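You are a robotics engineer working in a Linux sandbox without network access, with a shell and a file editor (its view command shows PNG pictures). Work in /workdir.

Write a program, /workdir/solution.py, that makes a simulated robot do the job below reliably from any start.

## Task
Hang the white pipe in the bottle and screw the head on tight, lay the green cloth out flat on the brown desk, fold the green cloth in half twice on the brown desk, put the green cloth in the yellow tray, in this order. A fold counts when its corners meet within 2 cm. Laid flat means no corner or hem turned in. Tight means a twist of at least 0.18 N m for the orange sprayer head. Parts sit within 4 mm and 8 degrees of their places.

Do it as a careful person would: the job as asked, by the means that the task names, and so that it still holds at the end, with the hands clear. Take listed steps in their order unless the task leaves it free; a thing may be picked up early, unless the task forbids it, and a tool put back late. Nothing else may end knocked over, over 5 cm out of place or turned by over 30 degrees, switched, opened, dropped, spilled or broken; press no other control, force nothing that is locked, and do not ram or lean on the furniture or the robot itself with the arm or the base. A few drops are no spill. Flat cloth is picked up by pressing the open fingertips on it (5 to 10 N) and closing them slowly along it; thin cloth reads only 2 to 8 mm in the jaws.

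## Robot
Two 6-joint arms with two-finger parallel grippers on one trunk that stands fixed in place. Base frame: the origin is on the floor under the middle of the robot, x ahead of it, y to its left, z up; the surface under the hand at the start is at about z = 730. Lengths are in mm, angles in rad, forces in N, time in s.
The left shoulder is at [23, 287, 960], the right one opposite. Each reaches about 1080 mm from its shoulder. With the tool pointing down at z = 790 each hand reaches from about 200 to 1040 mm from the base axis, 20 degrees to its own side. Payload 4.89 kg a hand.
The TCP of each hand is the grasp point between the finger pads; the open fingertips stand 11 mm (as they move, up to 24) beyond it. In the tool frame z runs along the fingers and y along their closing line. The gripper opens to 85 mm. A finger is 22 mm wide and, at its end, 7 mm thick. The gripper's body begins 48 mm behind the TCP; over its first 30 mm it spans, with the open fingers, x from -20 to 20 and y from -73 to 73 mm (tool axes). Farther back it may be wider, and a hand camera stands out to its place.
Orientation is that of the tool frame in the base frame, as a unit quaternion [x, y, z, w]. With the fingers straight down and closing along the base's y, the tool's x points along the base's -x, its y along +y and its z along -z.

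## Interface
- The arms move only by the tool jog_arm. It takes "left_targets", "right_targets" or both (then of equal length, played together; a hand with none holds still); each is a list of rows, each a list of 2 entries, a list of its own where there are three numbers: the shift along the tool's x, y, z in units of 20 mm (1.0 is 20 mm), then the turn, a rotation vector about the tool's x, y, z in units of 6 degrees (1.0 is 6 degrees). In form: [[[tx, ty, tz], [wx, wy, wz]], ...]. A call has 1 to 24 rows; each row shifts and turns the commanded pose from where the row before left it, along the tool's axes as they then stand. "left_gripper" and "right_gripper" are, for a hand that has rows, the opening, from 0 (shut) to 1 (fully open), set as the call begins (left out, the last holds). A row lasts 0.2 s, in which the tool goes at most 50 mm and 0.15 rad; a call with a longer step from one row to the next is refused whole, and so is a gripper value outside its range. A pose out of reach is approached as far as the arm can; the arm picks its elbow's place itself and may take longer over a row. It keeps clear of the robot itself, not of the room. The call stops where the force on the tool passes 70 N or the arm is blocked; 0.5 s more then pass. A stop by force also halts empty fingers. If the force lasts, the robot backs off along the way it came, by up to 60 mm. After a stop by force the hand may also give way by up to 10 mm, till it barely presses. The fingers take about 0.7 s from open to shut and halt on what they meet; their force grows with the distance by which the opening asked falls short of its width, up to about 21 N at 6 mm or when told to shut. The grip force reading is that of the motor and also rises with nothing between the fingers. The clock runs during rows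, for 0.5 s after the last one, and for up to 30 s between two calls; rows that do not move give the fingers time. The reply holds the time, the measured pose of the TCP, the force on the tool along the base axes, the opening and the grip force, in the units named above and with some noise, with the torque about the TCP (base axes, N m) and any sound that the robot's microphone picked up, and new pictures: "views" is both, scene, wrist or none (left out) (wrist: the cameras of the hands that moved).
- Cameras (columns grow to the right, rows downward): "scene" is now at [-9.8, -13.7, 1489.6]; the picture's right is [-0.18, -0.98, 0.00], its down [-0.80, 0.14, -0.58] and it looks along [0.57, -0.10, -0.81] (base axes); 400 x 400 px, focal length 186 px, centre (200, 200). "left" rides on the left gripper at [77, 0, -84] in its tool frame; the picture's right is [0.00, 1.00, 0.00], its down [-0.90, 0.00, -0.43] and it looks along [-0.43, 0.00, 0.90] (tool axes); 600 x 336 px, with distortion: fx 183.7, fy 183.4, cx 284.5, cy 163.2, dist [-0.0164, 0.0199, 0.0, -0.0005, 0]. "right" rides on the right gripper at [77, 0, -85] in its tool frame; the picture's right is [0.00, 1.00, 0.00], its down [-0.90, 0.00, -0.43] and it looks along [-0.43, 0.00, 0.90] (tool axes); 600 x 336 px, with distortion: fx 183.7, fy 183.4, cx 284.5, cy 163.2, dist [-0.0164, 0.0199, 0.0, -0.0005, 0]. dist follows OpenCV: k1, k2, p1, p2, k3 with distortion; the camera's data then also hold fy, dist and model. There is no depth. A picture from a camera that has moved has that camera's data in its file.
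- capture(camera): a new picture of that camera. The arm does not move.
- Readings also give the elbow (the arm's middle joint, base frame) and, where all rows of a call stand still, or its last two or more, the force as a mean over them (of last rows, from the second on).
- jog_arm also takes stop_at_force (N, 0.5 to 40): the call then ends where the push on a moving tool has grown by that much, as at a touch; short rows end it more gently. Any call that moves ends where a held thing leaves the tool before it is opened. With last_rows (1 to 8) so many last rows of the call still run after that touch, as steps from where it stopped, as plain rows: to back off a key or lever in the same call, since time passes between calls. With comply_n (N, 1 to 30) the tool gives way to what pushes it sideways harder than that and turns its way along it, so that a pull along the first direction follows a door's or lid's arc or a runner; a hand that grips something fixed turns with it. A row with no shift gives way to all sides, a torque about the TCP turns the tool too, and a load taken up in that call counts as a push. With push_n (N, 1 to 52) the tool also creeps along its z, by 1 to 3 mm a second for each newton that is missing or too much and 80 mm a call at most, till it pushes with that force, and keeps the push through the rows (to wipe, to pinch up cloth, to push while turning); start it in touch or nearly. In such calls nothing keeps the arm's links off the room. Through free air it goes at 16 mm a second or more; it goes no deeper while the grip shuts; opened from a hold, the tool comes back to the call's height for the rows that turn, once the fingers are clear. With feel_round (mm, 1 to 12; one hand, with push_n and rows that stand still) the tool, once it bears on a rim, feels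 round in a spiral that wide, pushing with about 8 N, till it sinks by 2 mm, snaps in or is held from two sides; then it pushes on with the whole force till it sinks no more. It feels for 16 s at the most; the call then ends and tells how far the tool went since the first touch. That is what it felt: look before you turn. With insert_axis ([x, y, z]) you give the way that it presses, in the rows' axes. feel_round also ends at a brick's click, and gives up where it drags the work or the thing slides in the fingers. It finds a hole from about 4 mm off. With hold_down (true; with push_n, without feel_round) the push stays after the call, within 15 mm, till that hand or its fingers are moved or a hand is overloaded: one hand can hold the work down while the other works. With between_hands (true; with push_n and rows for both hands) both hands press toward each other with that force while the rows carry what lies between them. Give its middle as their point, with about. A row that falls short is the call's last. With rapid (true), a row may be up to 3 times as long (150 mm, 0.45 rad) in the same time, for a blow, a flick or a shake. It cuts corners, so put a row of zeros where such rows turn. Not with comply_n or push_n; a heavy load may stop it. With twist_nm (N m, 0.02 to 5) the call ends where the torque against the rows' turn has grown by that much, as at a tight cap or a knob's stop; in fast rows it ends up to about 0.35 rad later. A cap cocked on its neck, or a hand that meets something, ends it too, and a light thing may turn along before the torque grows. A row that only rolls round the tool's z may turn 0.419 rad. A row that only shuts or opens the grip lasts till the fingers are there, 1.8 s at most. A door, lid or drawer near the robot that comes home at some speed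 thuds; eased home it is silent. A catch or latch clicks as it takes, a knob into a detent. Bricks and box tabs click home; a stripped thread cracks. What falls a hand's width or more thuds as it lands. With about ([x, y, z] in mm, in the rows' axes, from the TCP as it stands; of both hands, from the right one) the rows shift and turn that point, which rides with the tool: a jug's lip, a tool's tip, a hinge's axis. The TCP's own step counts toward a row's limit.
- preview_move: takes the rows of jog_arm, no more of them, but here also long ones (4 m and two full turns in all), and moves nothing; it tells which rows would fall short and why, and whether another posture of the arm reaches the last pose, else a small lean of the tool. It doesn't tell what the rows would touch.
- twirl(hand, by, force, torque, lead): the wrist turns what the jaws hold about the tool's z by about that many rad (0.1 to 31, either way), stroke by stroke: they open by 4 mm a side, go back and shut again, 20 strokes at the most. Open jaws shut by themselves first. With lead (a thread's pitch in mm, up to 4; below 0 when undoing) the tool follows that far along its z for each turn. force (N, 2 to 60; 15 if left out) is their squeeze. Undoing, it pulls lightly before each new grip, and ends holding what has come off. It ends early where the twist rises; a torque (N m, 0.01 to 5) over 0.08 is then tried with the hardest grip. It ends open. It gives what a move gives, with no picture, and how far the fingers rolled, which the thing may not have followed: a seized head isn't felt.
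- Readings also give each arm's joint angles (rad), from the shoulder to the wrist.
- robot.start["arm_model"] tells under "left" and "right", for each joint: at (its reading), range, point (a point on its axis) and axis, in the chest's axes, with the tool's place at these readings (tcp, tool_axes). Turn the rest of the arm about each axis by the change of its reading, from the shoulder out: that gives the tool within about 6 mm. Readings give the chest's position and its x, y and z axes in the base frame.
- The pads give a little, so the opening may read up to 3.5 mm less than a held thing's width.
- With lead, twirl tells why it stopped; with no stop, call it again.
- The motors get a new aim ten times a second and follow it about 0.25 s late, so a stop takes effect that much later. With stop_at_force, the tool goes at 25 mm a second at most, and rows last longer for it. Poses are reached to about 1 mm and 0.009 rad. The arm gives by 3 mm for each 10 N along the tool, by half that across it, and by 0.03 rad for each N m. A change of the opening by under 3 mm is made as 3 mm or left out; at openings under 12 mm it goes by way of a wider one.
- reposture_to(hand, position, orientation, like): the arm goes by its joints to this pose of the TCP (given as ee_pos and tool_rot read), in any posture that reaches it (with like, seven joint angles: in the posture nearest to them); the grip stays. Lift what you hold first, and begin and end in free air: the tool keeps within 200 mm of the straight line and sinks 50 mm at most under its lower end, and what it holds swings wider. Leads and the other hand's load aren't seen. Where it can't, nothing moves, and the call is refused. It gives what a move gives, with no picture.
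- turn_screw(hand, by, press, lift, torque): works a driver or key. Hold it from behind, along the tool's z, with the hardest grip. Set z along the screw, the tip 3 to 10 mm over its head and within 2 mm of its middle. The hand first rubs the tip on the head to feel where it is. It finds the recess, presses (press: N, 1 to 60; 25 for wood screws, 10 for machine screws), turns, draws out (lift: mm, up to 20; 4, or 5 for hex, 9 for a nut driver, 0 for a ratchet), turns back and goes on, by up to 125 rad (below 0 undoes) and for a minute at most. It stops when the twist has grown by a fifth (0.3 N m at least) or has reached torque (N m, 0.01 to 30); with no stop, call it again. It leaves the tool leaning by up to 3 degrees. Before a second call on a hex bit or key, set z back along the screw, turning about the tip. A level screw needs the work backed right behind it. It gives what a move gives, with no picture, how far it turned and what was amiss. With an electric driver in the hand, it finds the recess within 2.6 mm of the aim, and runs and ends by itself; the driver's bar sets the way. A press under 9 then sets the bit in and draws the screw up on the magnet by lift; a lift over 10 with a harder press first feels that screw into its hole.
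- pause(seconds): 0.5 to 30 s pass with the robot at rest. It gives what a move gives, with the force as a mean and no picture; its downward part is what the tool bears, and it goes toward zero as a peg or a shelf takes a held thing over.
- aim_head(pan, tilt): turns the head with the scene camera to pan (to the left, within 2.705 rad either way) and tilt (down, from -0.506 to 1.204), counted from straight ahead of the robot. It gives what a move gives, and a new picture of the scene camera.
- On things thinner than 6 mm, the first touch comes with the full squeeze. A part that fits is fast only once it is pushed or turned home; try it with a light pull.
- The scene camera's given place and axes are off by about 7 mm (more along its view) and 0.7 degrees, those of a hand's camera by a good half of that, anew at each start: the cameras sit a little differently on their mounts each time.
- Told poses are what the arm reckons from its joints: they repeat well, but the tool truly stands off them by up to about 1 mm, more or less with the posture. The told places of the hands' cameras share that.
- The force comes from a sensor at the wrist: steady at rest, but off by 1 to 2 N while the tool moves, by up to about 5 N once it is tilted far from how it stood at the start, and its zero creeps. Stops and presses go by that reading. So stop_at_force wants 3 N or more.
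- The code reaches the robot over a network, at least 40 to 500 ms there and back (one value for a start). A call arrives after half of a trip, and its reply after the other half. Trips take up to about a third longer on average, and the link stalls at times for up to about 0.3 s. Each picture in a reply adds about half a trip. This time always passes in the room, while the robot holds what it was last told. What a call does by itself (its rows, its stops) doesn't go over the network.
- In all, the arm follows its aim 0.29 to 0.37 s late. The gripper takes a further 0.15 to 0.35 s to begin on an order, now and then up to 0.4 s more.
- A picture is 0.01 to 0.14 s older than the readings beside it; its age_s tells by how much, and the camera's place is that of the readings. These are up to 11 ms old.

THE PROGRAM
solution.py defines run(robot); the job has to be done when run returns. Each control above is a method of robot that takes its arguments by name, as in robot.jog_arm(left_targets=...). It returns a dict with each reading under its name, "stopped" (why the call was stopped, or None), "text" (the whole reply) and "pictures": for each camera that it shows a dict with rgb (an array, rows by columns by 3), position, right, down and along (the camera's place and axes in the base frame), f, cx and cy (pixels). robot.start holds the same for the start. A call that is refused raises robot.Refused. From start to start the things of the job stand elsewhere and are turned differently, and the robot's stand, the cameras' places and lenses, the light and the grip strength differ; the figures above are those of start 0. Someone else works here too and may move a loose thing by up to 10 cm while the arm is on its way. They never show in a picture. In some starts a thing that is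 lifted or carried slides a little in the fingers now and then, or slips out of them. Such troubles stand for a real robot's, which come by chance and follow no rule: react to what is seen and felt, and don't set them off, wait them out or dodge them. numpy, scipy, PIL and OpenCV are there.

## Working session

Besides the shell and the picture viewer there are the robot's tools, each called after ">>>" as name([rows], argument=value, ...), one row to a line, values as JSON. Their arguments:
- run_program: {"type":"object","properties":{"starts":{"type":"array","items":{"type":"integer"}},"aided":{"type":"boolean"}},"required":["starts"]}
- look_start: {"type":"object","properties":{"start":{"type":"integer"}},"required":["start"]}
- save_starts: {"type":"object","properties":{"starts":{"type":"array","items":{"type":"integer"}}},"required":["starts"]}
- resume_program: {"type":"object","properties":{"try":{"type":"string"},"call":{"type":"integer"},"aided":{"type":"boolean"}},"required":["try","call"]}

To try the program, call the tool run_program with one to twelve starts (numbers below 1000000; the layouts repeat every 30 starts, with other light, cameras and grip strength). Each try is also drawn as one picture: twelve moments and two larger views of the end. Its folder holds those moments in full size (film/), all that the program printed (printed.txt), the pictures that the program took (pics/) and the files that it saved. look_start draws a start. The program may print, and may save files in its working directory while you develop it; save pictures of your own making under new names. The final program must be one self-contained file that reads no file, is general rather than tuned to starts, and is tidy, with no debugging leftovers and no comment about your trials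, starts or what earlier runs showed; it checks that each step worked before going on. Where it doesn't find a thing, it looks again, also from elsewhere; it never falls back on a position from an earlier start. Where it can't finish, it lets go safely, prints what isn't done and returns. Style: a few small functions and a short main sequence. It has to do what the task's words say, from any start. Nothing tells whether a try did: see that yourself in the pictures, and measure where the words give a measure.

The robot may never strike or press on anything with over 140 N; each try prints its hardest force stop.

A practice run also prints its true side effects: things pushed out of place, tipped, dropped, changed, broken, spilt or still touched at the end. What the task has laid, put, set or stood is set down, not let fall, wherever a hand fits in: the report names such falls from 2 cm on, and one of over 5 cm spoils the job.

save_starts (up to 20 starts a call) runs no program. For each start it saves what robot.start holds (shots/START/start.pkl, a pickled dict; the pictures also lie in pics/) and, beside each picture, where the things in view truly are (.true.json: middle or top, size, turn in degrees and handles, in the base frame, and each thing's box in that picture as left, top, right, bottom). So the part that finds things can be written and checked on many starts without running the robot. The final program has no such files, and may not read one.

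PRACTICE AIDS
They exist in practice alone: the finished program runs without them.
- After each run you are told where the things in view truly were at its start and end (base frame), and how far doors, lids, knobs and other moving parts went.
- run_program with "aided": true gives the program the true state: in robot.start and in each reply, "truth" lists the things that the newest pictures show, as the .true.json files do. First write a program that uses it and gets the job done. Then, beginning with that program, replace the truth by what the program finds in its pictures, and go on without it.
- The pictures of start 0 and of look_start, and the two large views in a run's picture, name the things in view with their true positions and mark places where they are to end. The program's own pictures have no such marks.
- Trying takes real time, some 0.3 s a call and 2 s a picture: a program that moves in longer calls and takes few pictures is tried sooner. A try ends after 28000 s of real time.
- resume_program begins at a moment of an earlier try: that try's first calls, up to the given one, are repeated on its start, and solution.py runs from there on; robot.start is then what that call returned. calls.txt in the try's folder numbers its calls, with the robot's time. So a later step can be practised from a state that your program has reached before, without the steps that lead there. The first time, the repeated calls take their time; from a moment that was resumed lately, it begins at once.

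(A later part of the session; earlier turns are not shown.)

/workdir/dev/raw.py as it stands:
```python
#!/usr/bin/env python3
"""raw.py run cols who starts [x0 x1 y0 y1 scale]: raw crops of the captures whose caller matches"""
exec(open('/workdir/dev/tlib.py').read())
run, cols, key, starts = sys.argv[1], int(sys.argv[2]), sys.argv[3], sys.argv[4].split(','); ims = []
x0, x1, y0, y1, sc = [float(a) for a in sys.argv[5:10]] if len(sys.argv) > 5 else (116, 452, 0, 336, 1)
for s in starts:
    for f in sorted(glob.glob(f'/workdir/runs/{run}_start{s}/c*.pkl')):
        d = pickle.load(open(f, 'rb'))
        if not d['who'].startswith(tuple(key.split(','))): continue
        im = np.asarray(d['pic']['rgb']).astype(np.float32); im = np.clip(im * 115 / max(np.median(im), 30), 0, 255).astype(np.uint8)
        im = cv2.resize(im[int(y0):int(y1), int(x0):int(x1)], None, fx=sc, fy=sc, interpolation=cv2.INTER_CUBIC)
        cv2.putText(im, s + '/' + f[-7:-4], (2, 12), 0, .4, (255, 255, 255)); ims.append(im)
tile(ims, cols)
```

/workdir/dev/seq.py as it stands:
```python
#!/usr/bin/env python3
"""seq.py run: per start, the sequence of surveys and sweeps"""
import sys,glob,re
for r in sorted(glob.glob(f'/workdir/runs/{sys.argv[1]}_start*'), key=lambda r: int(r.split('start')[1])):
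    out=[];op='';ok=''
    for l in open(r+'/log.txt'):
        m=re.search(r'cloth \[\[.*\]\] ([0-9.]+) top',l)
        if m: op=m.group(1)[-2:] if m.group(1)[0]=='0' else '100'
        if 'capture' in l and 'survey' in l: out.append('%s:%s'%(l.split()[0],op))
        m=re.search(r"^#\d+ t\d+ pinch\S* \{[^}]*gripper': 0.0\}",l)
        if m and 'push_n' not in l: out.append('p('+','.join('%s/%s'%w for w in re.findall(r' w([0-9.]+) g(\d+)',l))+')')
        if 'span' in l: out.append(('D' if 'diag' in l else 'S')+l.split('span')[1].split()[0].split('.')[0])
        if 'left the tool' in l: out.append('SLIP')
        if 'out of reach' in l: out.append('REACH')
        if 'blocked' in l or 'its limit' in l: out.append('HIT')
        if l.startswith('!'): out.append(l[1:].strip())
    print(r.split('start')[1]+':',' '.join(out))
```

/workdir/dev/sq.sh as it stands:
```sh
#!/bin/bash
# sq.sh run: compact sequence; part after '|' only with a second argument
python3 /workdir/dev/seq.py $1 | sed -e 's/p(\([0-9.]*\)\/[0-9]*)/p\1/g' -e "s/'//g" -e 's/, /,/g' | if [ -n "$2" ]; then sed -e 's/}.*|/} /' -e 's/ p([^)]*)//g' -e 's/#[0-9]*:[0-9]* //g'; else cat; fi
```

>>> run_program(starts=[0,1,3,5,6,7,8,9,10,11], aided=true)

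```text
start 0: the program ran to its end; ended at 278 s after 118 calls; force stops 0; side effects: none; picture: runs/039_start0/film.png
truly, at the start (base frame, mm): small bottle middle [513.0, -252.0, 809.0], turned 88.0 degrees; suction pipe middle [563.0, -395.0, 741.0], turned 88.0 degrees; orange sprayer head middle [613.0, -270.0, 764.0], turned 88.0 degrees; green cloth middle [594.0, 196.0, 753.0], its own corners [[619.0, 189.0, 734.0], [629.0, 97.0, 747.0], [576.0, 127.0, 737.0], [641.0, 296.0, 732.0]], 19% lying open; brown desk top [613.0, -95.0, 730.0], turned -90.0 degrees; round tray top [566.0, -333.0, 734.0], turned 88.0 degrees; yellow tray middle [566.0, -333.0, 756.0], turned 88.0 degrees
truly, at the end (base frame, mm): small bottle middle [513.0, -252.0, 809.0], turned 88.0 degrees; suction pipe middle [563.0, -395.0, 741.0], turned 88.0 degrees; orange sprayer head middle [613.0, -270.0, 764.0], turned 88.0 degrees; green cloth middle [535.0, 94.0, 738.0], its own corners [[479.0, 15.0, 735.0], [478.0, 19.0, 731.0], [461.0, 48.0, 743.0], [485.0, 19.0, 745.0]], 24% lying open; brown desk top [613.0, -95.0, 730.0], turned -90.0 degrees; round tray top [566.0, -333.0, 734.0], turned 88.0 degrees; yellow tray middle [566.0, -333.0, 756.0], turned 88.0 degrees

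start 1: the program ran to its end; ended at 303 s after 119 calls; force stops 0; side effects: none; picture: runs/039_start1/film.png
truly, at the start (base frame, mm): small bottle middle [596.0, -223.0, 809.0], turned 64.0 degrees; suction pipe middle [582.0, -373.0, 741.0], turned 64.0 degrees; orange sprayer head middle [679.0, -281.0, 764.0], turned 64.0 degrees; green cloth middle [634.0, 144.0, 752.0], its own corners [[660.0, 129.0, 731.0], [658.0, 44.0, 746.0], [577.0, 119.0, 761.0], [695.0, 241.0, 732.0]], 22% lying open; brown desk top [713.0, -145.0, 730.0], turned -90.0 degrees; round tray top [610.0, -319.0, 734.0], turned 64.0 degrees; yellow tray middle [610.0, -319.0, 756.0], turned 64.0 degrees
truly, at the end (base frame, mm): small bottle middle [596.0, -223.0, 809.0], turned 64.0 degrees; suction pipe middle [582.0, -373.0, 741.0], turned 64.0 degrees; orange sprayer head middle [679.0, -281.0, 764.0], turned 64.0 degrees; green cloth middle [542.0, 89.0, 739.0], its own corners [[502.0, -7.0, 731.0], [534.0, 121.0, 731.0], [448.0, 61.0, 731.0], [510.0, -6.0, 744.0]], 29% lying open; brown desk top [713.0, -145.0, 730.0], turned -90.0 degrees; round tray top [610.0, -319.0, 734.0], turned 64.0 degrees; yellow tray middle [610.0, -319.0, 756.0], turned 64.0 degrees

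start 3: the program ran to its end; ended at 272 s after 119 calls; force stops 0; side effects: none; picture: runs/039_start3/film.png
truly, at the start (base frame, mm): small bottle middle [558.0, -317.0, 809.0], turned 136.0 degrees; suction pipe middle [698.0, -375.0, 741.0], turned 136.0 degrees; orange sprayer head middle [639.0, -255.0, 764.0], turned 136.0 degrees; green cloth middle [583.0, 212.0, 752.0], its own corners [[627.0, 196.0, 731.0], [616.0, 111.0, 741.0], [529.0, 259.0, 733.0], [650.0, 283.0, 731.0]], 23% lying open; brown desk top [663.0, -95.0, 730.0], turned -90.0 degrees; round tray top [654.0, -332.0, 734.0], turned 136.0 degrees; yellow tray middle [654.0, -332.0, 756.0], turned 136.0 degrees
truly, at the end (base frame, mm): small bottle middle [558.0, -317.0, 809.0], turned 136.0 degrees; suction pipe middle [698.0, -375.0, 741.0], turned 136.0 degrees; orange sprayer head middle [639.0, -255.0, 764.0], turned 136.0 degrees; green cloth middle [541.0, 108.0, 739.0], its own corners [[490.0, 23.0, 731.0], [486.0, 61.0, 731.0], [469.0, 56.0, 733.0], [486.0, 28.0, 741.0]], 25% lying open; brown desk top [663.0, -95.0, 730.0], turned -90.0 degrees; round tray top [654.0, -332.0, 734.0], turned 136.0 degrees; yellow tray middle [654.0, -332.0, 756.0], turned 136.0 degrees

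start 5: the program ran to its end; ended at 276 s after 119 calls; force stops 0; side effects: none; picture: runs/039_start5/film.png
truly, at the start (base frame, mm): small bottle middle [686.0, -351.0, 809.0], turned -155.0 degrees; suction pipe middle [792.0, -243.0, 741.0], turned -155.0 degrees; orange sprayer head middle [658.0, -254.0, 764.0], turned -155.0 degrees; green cloth middle [691.0, 148.0, 754.0], its own corners [[717.0, 156.0, 735.0], [756.0, 76.0, 739.0], [649.0, 138.0, 787.0], [696.0, 270.0, 731.0]], 23% lying open; brown desk top [713.0, -145.0, 730.0], turned -90.0 degrees; round tray top [736.0, -268.0, 734.0], turned -155.0 degrees; yellow tray middle [736.0, -268.0, 756.0], turned -155.0 degrees
truly, at the end (base frame, mm): small bottle middle [686.0, -351.0, 809.0], turned -155.0 degrees; suction pipe middle [792.0, -243.0, 741.0], turned -155.0 degrees; orange sprayer head middle [658.0, -254.0, 764.0], turned -155.0 degrees; green cloth middle [545.0, 106.0, 740.0], its own corners [[478.0, 48.0, 731.0], [535.0, 131.0, 731.0], [480.0, 50.0, 744.0], [521.0, 18.0, 735.0]], 25% lying open; brown desk top [713.0, -145.0, 730.0], turned -90.0 degrees; round tray top [736.0, -268.0, 734.0], turned -155.0 degrees; yellow tray middle [736.0, -268.0, 756.0], turned -155.0 degrees

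start 6: the program ran to its end; ended at 296 s after 119 calls; force stops 0; side effects: none; picture: runs/039_start6/film.png
truly, at the start (base frame, mm): small bottle middle [437.0, -352.0, 809.0], turned -162.0 degrees; suction pipe middle [555.0, -257.0, 741.0], turned -162.0 degrees; orange sprayer head middle [421.0, -253.0, 764.0], turned -162.0 degrees; green cloth middle [584.0, 294.0, 752.0], its own corners [[612.0, 296.0, 731.0], [642.0, 221.0, 745.0], [592.0, 204.0, 731.0], [602.0, 397.0, 731.0]], 20% lying open; brown desk top [613.0, -45.0, 730.0], turned -90.0 degrees; round tray top [496.0, -275.0, 734.0], turned -162.0 degrees; yellow tray middle [496.0, -275.0, 756.0], turned -162.0 degrees
truly, at the end (base frame, mm): small bottle middle [437.0, -352.0, 809.0], turned -162.0 degrees; suction pipe middle [555.0, -257.0, 741.0], turned -162.0 degrees; orange sprayer head middle [421.0, -253.0, 764.0], turned -162.0 degrees; green cloth middle [539.0, 98.0, 736.0], its own corners [[486.0, 17.0, 732.0], [481.0, 20.0, 731.0], [476.0, 30.0, 741.0], [477.0, 23.0, 739.0]], 26% lying open; brown desk top [613.0, -45.0, 730.0], turned -90.0 degrees; round tray top [496.0, -275.0, 734.0], turned -162.0 degrees; yellow tray middle [496.0, -275.0, 756.0], turned -162.0 degrees

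start 7: the program ran to its end; ended at 278 s after 119 calls; force stops 0; side effects: none; picture: runs/039_start7/film.png
truly, at the start (base frame, mm): small bottle middle [754.0, -464.0, 809.0], turned -93.0 degrees; suction pipe middle [706.0, -320.0, 741.0], turned -93.0 degrees; orange sprayer head middle [654.0, -444.0, 764.0], turned -93.0 degrees; green cloth middle [571.0, 212.0, 749.0], its own corners [[601.0, 203.0, 731.0], [627.0, 126.0, 739.0], [527.0, 196.0, 766.0], [609.0, 335.0, 732.0]], 23% lying open; brown desk top [663.0, -45.0, 730.0], turned -90.0 degrees; round tray top [702.0, -382.0, 734.0], turned -93.0 degrees; yellow tray middle [702.0, -382.0, 756.0], turned -93.0 degrees
truly, at the end (base frame, mm): small bottle middle [754.0, -464.0, 809.0], turned -93.0 degrees; suction pipe middle [706.0, -320.0, 741.0], turned -93.0 degrees; orange sprayer head middle [654.0, -444.0, 764.0], turned -93.0 degrees; green cloth middle [545.0, 114.0, 734.0], its own corners [[486.0, 33.0, 731.0], [527.0, 90.0, 731.0], [482.0, 43.0, 741.0], [486.0, 34.0, 736.0]], 26% lying open; brown desk top [663.0, -45.0, 730.0], turned -90.0 degrees; round tray top [702.0, -382.0, 734.0], turned -93.0 degrees

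start 8: the program ran to its end; ended at 283 s after 120 calls; force stops 0; side effects: none; picture: runs/039_start8/film.png
truly, at the start (base frame, mm): small bottle middle [666.0, -435.0, 809.0], turned -93.0 degrees; suction pipe middle [618.0, -291.0, 741.0], turned -93.0 degrees; orange sprayer head middle [567.0, -415.0, 764.0], turned -93.0 degrees; green cloth middle [707.0, 222.0, 753.0], its own corners [[738.0, 220.0, 731.0], [760.0, 141.0, 742.0], [659.0, 180.0, 755.0], [739.0, 330.0, 732.0]], 21% lying open; brown desk top [713.0, -45.0, 730.0], turned -90.0 degrees; round tray top [615.0, -352.0, 734.0], turned -93.0 degrees; yellow tray middle [615.0, -352.0, 756.0], turned -93.0 degrees
truly, at the end (base frame, mm): small bottle middle [666.0, -435.0, 809.0], turned -93.0 degrees; suction pipe middle [618.0, -291.0, 741.0], turned -93.0 degrees; orange sprayer head middle [567.0, -415.0, 764.0], turned -93.0 degrees; green cloth middle [549.0, 84.0, 747.0], its own corners [[494.0, 13.0, 731.0], [501.0, 87.0, 731.0], [484.0, 27.0, 751.0], [493.0, 16.0, 741.0]], 20% lying open; brown desk top [713.0, -45.0, 730.0], turned -90.0 degrees; round tray top [615.0, -352.0, 734.0], turned -93.0 degrees; yellow tray middle [615.0, -352.0, 756.0], turned -93.0 degrees

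start 9: the program ran to its end; ended at 344 s after 148 calls; force stops 0; side effects: none; picture: runs/039_start9/film.png
truly, at the start (base frame, mm): small bottle middle [610.0, -424.0, 809.0], turned 165.0 degrees; suction pipe middle [761.0, -408.0, 741.0], turned 165.0 degrees; orange sprayer head middle [650.0, -331.0, 764.0], turned 165.0 degrees; green cloth middle [602.0, 219.0, 749.0], its own corners [[633.0, 225.0, 731.0], [660.0, 147.0, 740.0], [547.0, 193.0, 748.0], [613.0, 328.0, 731.0]], 22% lying open; brown desk top [613.0, -45.0, 730.0], turned -90.0 degrees; round tray top [701.0, -391.0, 734.0], turned 165.0 degrees; yellow tray middle [701.0, -391.0, 756.0], turned 165.0 degrees
truly, at the end (base frame, mm): small bottle middle [610.0, -424.0, 809.0], turned 165.0 degrees; suction pipe middle [761.0, -408.0, 741.0], turned 165.0 degrees; orange sprayer head middle [650.0, -331.0, 764.0], turned 165.0 degrees; green cloth middle [538.0, 104.0, 736.0], its own corners [[485.0, 19.0, 731.0], [472.0, 57.0, 731.0], [463.0, 52.0, 731.0], [486.0, 26.0, 733.0]], 27% lying open; brown desk top [613.0, -45.0, 730.0], turned -90.0 degrees; round tray top [701.0, -391.0, 734.0], turned 165.0 degrees

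start 10: the program ran to its end; ended at 312 s after 123 calls; force stops 0; side effects: none; picture: runs/039_start10/film.png
truly, at the start (base frame, mm): small bottle middle [440.0, -398.0, 809.0], turned 150.0 degrees; suction pipe middle [590.0, -422.0, 741.0], turned 150.0 degrees; orange sprayer head middle [504.0, -319.0, 764.0], turned 150.0 degrees; green cloth middle [635.0, 299.0, 753.0], its own corners [[689.0, 287.0, 731.0], [678.0, 206.0, 761.0], [588.0, 329.0, 731.0], [693.0, 385.0, 735.0]], 25% lying open; brown desk top [663.0, 5.0, 730.0], turned -90.0 degrees; round tray top [537.0, -391.0, 734.0], turned 150.0 degrees; yellow tray middle [537.0, -391.0, 756.0], turned 150.0 degrees
truly, at the end (base frame, mm): small bottle middle [440.0, -398.0, 809.0], turned 150.0 degrees; suction pipe middle [590.0, -422.0, 741.0], turned 150.0 degrees; orange sprayer head middle [504.0, -319.0, 764.0], turned 150.0 degrees; green cloth middle [542.0, 103.0, 735.0], its own corners [[476.0, 83.0, 731.0], [487.0, 21.0, 731.0], [487.0, 17.0, 733.0], [492.0, 25.0, 742.0]], 26% lying open; brown desk top [663.0, 5.0, 730.0], turned -90.0 degrees; round tray top [537.0, -391.0, 734.0], turned 150.0 degrees; yellow tray middle [537.0, -391.0, 756.0], turned 150.0 degrees

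start 11: the program ran to its end; ended at 284 s after 119 calls; force stops 0; side effects: none; picture: runs/039_start11/film.png
truly, at the start (base frame, mm): small bottle middle [690.0, -290.0, 809.0], turned -34.0 degrees; suction pipe middle [542.0, -256.0, 741.0], turned -34.0 degrees; orange sprayer head middle [622.0, -364.0, 764.0], turned -34.0 degrees; green cloth middle [595.0, 271.0, 751.0], its own corners [[631.0, 279.0, 733.0], [664.0, 188.0, 757.0], [587.0, 191.0, 731.0], [611.0, 375.0, 732.0]], 21% lying open; brown desk top [663.0, 5.0, 730.0], turned -90.0 degrees; round tray top [593.0, -291.0, 734.0], turned -34.0 degrees; yellow tray middle [593.0, -291.0, 756.0], turned -34.0 degrees
truly, at the end (base frame, mm): small bottle middle [690.0, -290.0, 809.0], turned -34.0 degrees; suction pipe middle [542.0, -256.0, 741.0], turned -34.0 degrees; orange sprayer head middle [622.0, -364.0, 764.0], turned -34.0 degrees; green cloth middle [584.0, 225.0, 745.0], its own corners [[494.0, 319.0, 732.0], [589.0, 229.0, 740.0], [620.0, 258.0, 731.0], [479.0, 289.0, 731.0]], 28% lying open; brown desk top [663.0, 5.0, 730.0], turned -90.0 degrees; round tray top [593.0, -291.0, 734.0], turned -34.0 degrees; yellow tray middle [593.0, -291.0, 756.0], turned -34.0 degrees
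```

```bash
cd /workdir/dev; ./sq.sh 039 1 | sed -e 's/ p [0-9.]* [0-9.]* S[0-9]*//' -e 's/ p[0-9.]* p / p/g' -e 's/,d: 0,deep: 4//' -e 's/\.0\([],]\)/\1/g'; W=8 python3 sheet.py 039 4 1.75 175
```

```text
0: {up: 10,al: 0.5,lat2: 55}  F1 [9,316,311,314,309,5] z [10,1,1,3] t13 [135x309 g9 a46] p2.00 up [9,310,307,308,305,9] z [10,1,11,15] t139 w 2.50 shut [9,314,307,312,305,8] z [10,1,14,17] t126 flat [9,318,312,316,310,7] z [10,1,1,5] t34 err [10,-5,-1] [6,5,-4] d30 l72 L29 held [9,27,14,37,22,23] z [10,1,36,21] t43 F2 [4,15,10,19,13,11] z [2,1,12,5] t19 [142x126 g9 a19] p5.20 up [11,44,12,49,23,37] z [23,22,64,28] t167 w 4.00 shut [11,41,11,44,22,38] z [22,23,61,25] t124 air [28,45,12,52,37,39] z [157,153,183,158] t183 T [5,38,12,35,15,37] z [5,1,13,15] t35 [149x150 g34 a21]
1: {up: 30,al: 0.5,lat2: 55}  F1 [5,319,311,315,307,8] z [3,1,1,1] t14 [138x311 g11 a45] p2.00 up [4,295,289,291,285,20] z [3,1,33,37] t165 w 2.90 shut [4,293,295,289,292,20] z [3,1,44,46] t144 flat [4,315,303,311,299,14] z [2,1,1,4] t37 err [-0,-8,-0] [7,2,0] d32 l52 L39 held [4,62,26,61,27,43] z [3,1,44,28] t44 F2 [4,24,17,24,18,6] z [2,1,14,11] t21 [149x129 g15 a20] p0.90 up [9,98,16,91,20,89] z [2,7,91,13] t177 w 4.10 shut [10,94,16,89,21,83] z [2,8,93,11] t150 air [107,112,19,129,96,112] z [114,72,193,103] t193 T [131,86,15,104,129,92] z [1,1,1,14] t31 [162x182 g53 a25]
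3: {up: 30,al: 0.7,lat2: 70}  F1 [5,317,313,314,310,5] z [1,1,1,1] t16 [138x308 g10 a46] p2.10 up [5,292,288,288,285,14] z [1,1,34,37] t166 w 9.20 shut [3,288,297,286,295,22] z [1,1,39,44] t139 flat [4,314,309,311,306,9] z [2,1,1,4] t39 err [1,-6,-0] [3,4,0] d34 l55 L38 held [4,68,40,67,41,34] z [2,1,47,37] t47 F2 [5,21,17,25,21,4] z [2,1,13,10] t20 [149x129 g17 a20] p4.40 up [13,70,24,79,36,47] z [31,33,78,42] t183 w 4.00 shut [11,43,18,45,27,34] z [32,34,74,41] t151 air [53,53,21,78,69,38] z [142,128,169,150] t169 T [38,39,11,17,34,33] z [1,1,3,11] t31 [140x148 g21 a21]
5: {up: 30,al: 0.5,lat2: 70}  F1 [6,313,310,315,312,4] z [9,9,1,1] t13 [136x310 g7 a46] p1.90 up [5,275,285,275,286,22] z [9,8,21,25] t157 w 2.90 shut [5,296,293,298,296,17] z [9,9,35,40] t144 flat [4,311,303,313,305,9] z [10,9,1,5] t38 err [2,-7,-2] [3,3,-8] d38 l69 L44 held [4,72,13,73,14,61] z [9,9,59,22] t59 F2 [5,15,8,20,12,7] z [5,5,14,12] t19 [144x128 g11 a20] p2.40 up [5,42,13,38,18,46] z [21,25,63,18] t177 w 4.50 shut [7,45,12,39,19,51] z [19,25,64,15] t156 air [74,95,25,112,77,95] z [121,90,164,103] t164 T [100,13,52,98,113,52] z [1,1,14,5] t40 [143x150 g28 a21]
6: {up: 10,al: 0.7,lat2: 55}  F1 [5,316,316,313,313,4] z [1,1,1,1] t14 [138x314 g8 a46] p2.40 up [6,298,308,296,306,22] z [1,1,15,25] t147 w 3.20 shut [6,291,308,288,305,23] z [1,1,22,32] t124 flat [5,314,315,313,314,6] z [1,1,1,7] t33 err [1,1,-2] [3,6,1] d34 l50 L34 held [5,58,36,58,37,40] z [2,1,39,38] t50 F2 [6,17,13,23,19,8] z [2,1,13,8] t21 [154x130 g19 a20] p5.10 up [14,25,14,39,29,11] z [13,10,28,19] t158 w 4.50 shut [8,21,14,27,21,9] z [11,11,28,19] t107 air [19,45,25,59,43,22] z [139,131,154,149] t156 T [5,18,12,15,9,7] z [2,1,11,9] t21 [140x133 g13 a19]
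7: {up: 30,al: 0.7,lat2: 55}  F1 [10,315,312,315,312,3] z [9,1,1,2] t14 [138x308 g8 a46] p2.20 up [9,299,294,302,297,7] z [9,1,80,79] t171 w 2.90 shut [9,291,243,292,246,51] z [9,1,64,70] t168 flat [9,307,252,307,252,63] z [9,1,18,37] t43 err [-11,27,-26] [1,7,-3] d23 l38 L59 held [7,47,24,53,18,59] z [5,1,50,5] t50 F2 [6,21,24,27,18,45] z [2,1,1,6] t27 [163x124 g35 a20] p3.60 up [27,60,17,85,43,43] z [41,41,60,44] t185 w 4.70 shut [57,28,14,73,67,18] z [38,54,60,44] t134 air [89,57,41,103,89,32] z [161,114,175,148] t176 T [70,14,5,65,69,11] z [1,1,11,6] t17 [138x134 g12 a19]
8: {up: 10,al: 0.5,lat2: 55}  F1 [5,317,315,315,313,2] z [1,1,1,2] t13 [137x312 g8 a46] p2.00 up [5,306,305,304,304,9] z [1,1,13,18] t144 w 2.30 shut [5,312,309,310,306,4] z [1,1,15,17] t133 flat [5,317,317,315,315,7] z [1,1,1,7] t32 err [6,-3,-2] [3,6,1] d25 l67 L23 held [6,23,19,26,20,17] z [2,1,25,18] t40 F2 [6,13,13,17,15,10] z [3,1,12,5] t20 [140x127 g8 a19] p5.10 up [4,40,20,41,21,25] z [12,14,40,18] t158 w 3.90 shut [7,33,11,34,16,22] z [12,16,38,18] t117 air [22,38,14,52,34,25] z [141,137,163,148] t163 T [74,26,10,65,72,17] z [1,1,21,11] t50 [147x134 g22 a20]
9: {up: 30,al: 0.5,lat2: 70}  F1 [5,317,309,313,305,10] z [2,1,5,10] t16 [138x310 g14 a45] p2.10 up [5,302,292,298,288,10] z [2,1,41,37] t167 w 2.40 shut [5,293,285,290,282,8] z [2,1,40,38] t131 flat [4,313,297,310,294,18] z [2,1,8,14] t33 err [7,-7,-9] [9,4,0] d24 l61 L35 held [3,18,9,19,9,12] z [2,1,19,10] t41 F2 [4,11,3,13,5,8] z [2,1,7,3] t14 [142x126 g8 a19] p3.90 up [16,45,22,52,37,37] z [38,34,83,50] t185 w 3.90 shut [23,50,16,59,37,39] z [38,36,87,50] t153 air [24,52,16,65,37,43] z [155,138,187,159] t187 T [40,39,7,10,34,34] z [1,1,1,3] t27 [147x145 g24 a21]
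10: {up: 10,al: 0.7,lat2: 70}  F1 [3,309,312,311,314,10] z [2,3,5,1] t16 [138x314 g12 a46] p2.00 up [2,310,308,311,309,25] z [2,3,29,22] t148 w 2.40 shut [3,310,307,312,309,13] z [1,3,28,23] t105 flat [2,315,313,315,313,15] z [2,3,25,10] t37 err [6,3,-16] [4,4,-0] d35 l66 L35 held [2,30,29,29,28,12] z [2,3,32,31] t46 F2 [3,13,15,11,11,14] z [1,3,6,13] t18 [143x128 g10 a19] p4.80 up [2,14,23,12,22,13] z [21,19,18,26] t159 w 4.00 shut [4,14,24,11,23,14] z [21,18,20,30] t136 air [2,43,56,42,55,19] z [140,138,148,150] t157 T [62,66,61,4,12,13] z [1,1,3,12] t23 [139x130 g15 a19]
11: {up: 30,al: 0.7,lat2: 70}  F1 [273,292,21,24,254,274] z [4,14,7,3] t29 [127x286 g22 a38] p0.00 up [272,292,20,23,255,275] z [5,13,7,3] t30 w 0.00 shut [272,292,20,23,255,275] z [5,13,7,3] t30 flat [272,292,20,23,255,275] z [5,13,7,3] t30 err [13,-1,-2] [11,-2,-8] d15 l54 L18 held [272,292,20,23,255,275] z [5,13,7,3] t30 F2 [272,292,20,23,255,275] z [5,13,7,3] t30 [129x289 g24 a39] p4.90 up [208,227,12,28,207,224] z [160,15,7,167] t170 w 2.40 shut [200,221,30,28,185,207] z [149,13,7,119] t155 REACH air [143,168,31,52,143,173] z [196,69,35,207] t207 T [131,139,33,43,125,144] z [2,10,1,1] t52 [132x205 g49 a26]
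```

View /workdir/tmp/m.png

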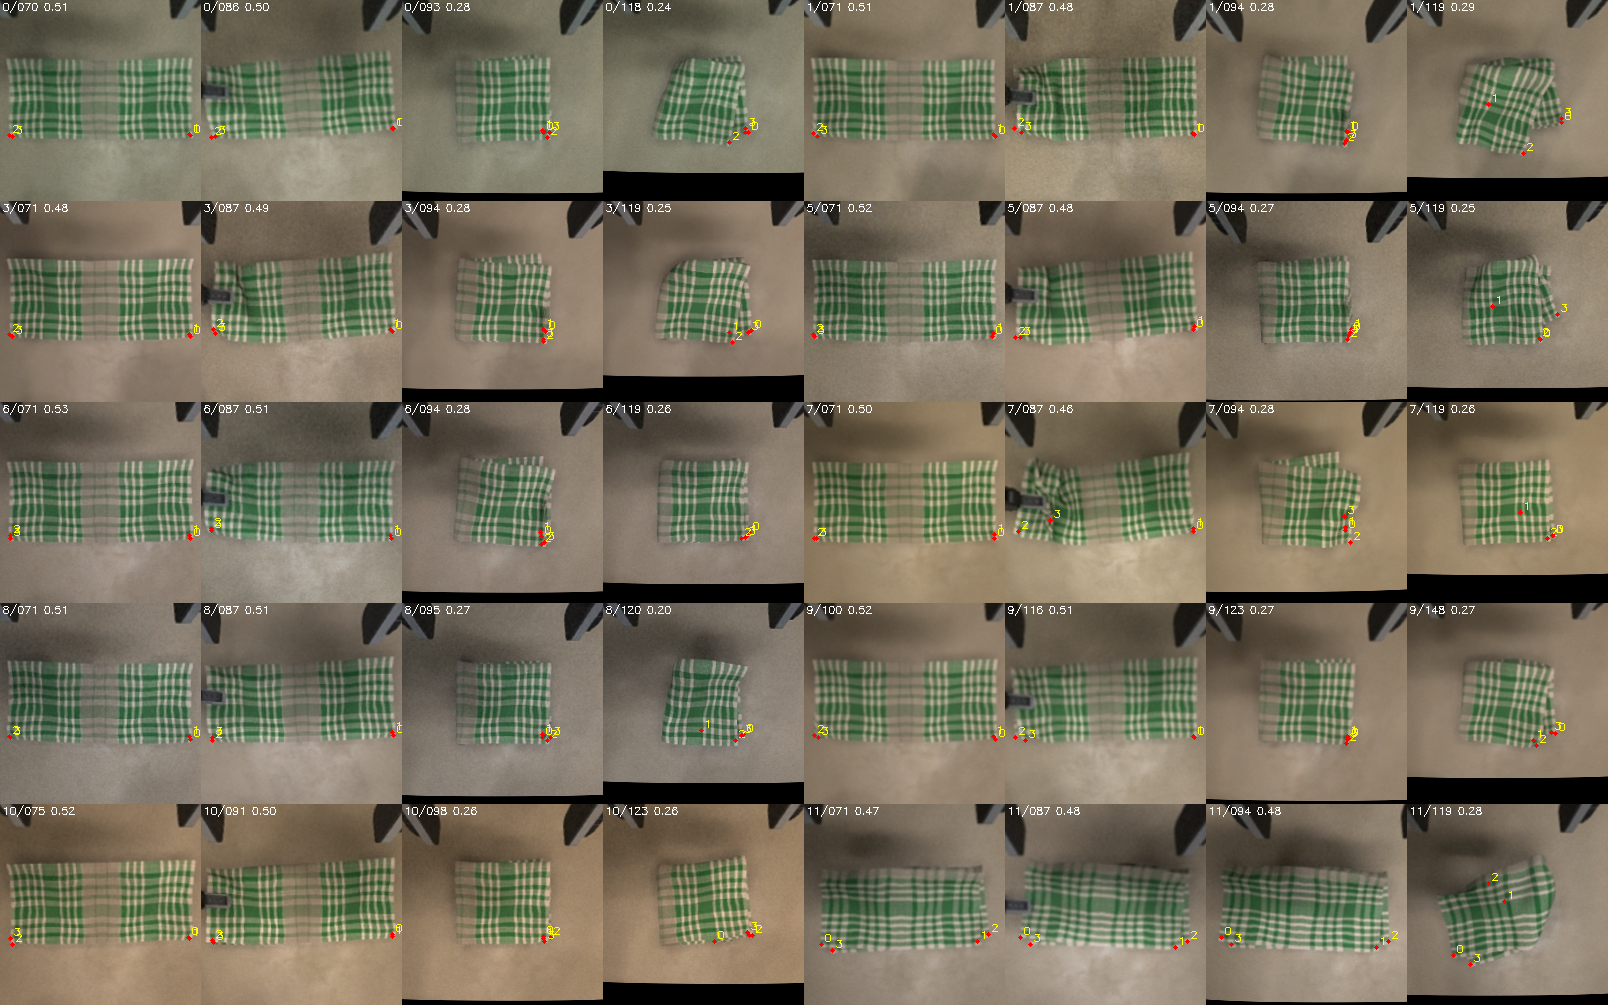

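```bash
cd /workdir/dev; python3 raw.py 039 6 'scoop<transfer,transfer' 0,6,8,10,9,7 116 452 0 316 0.95
```

```text
(no output)
```

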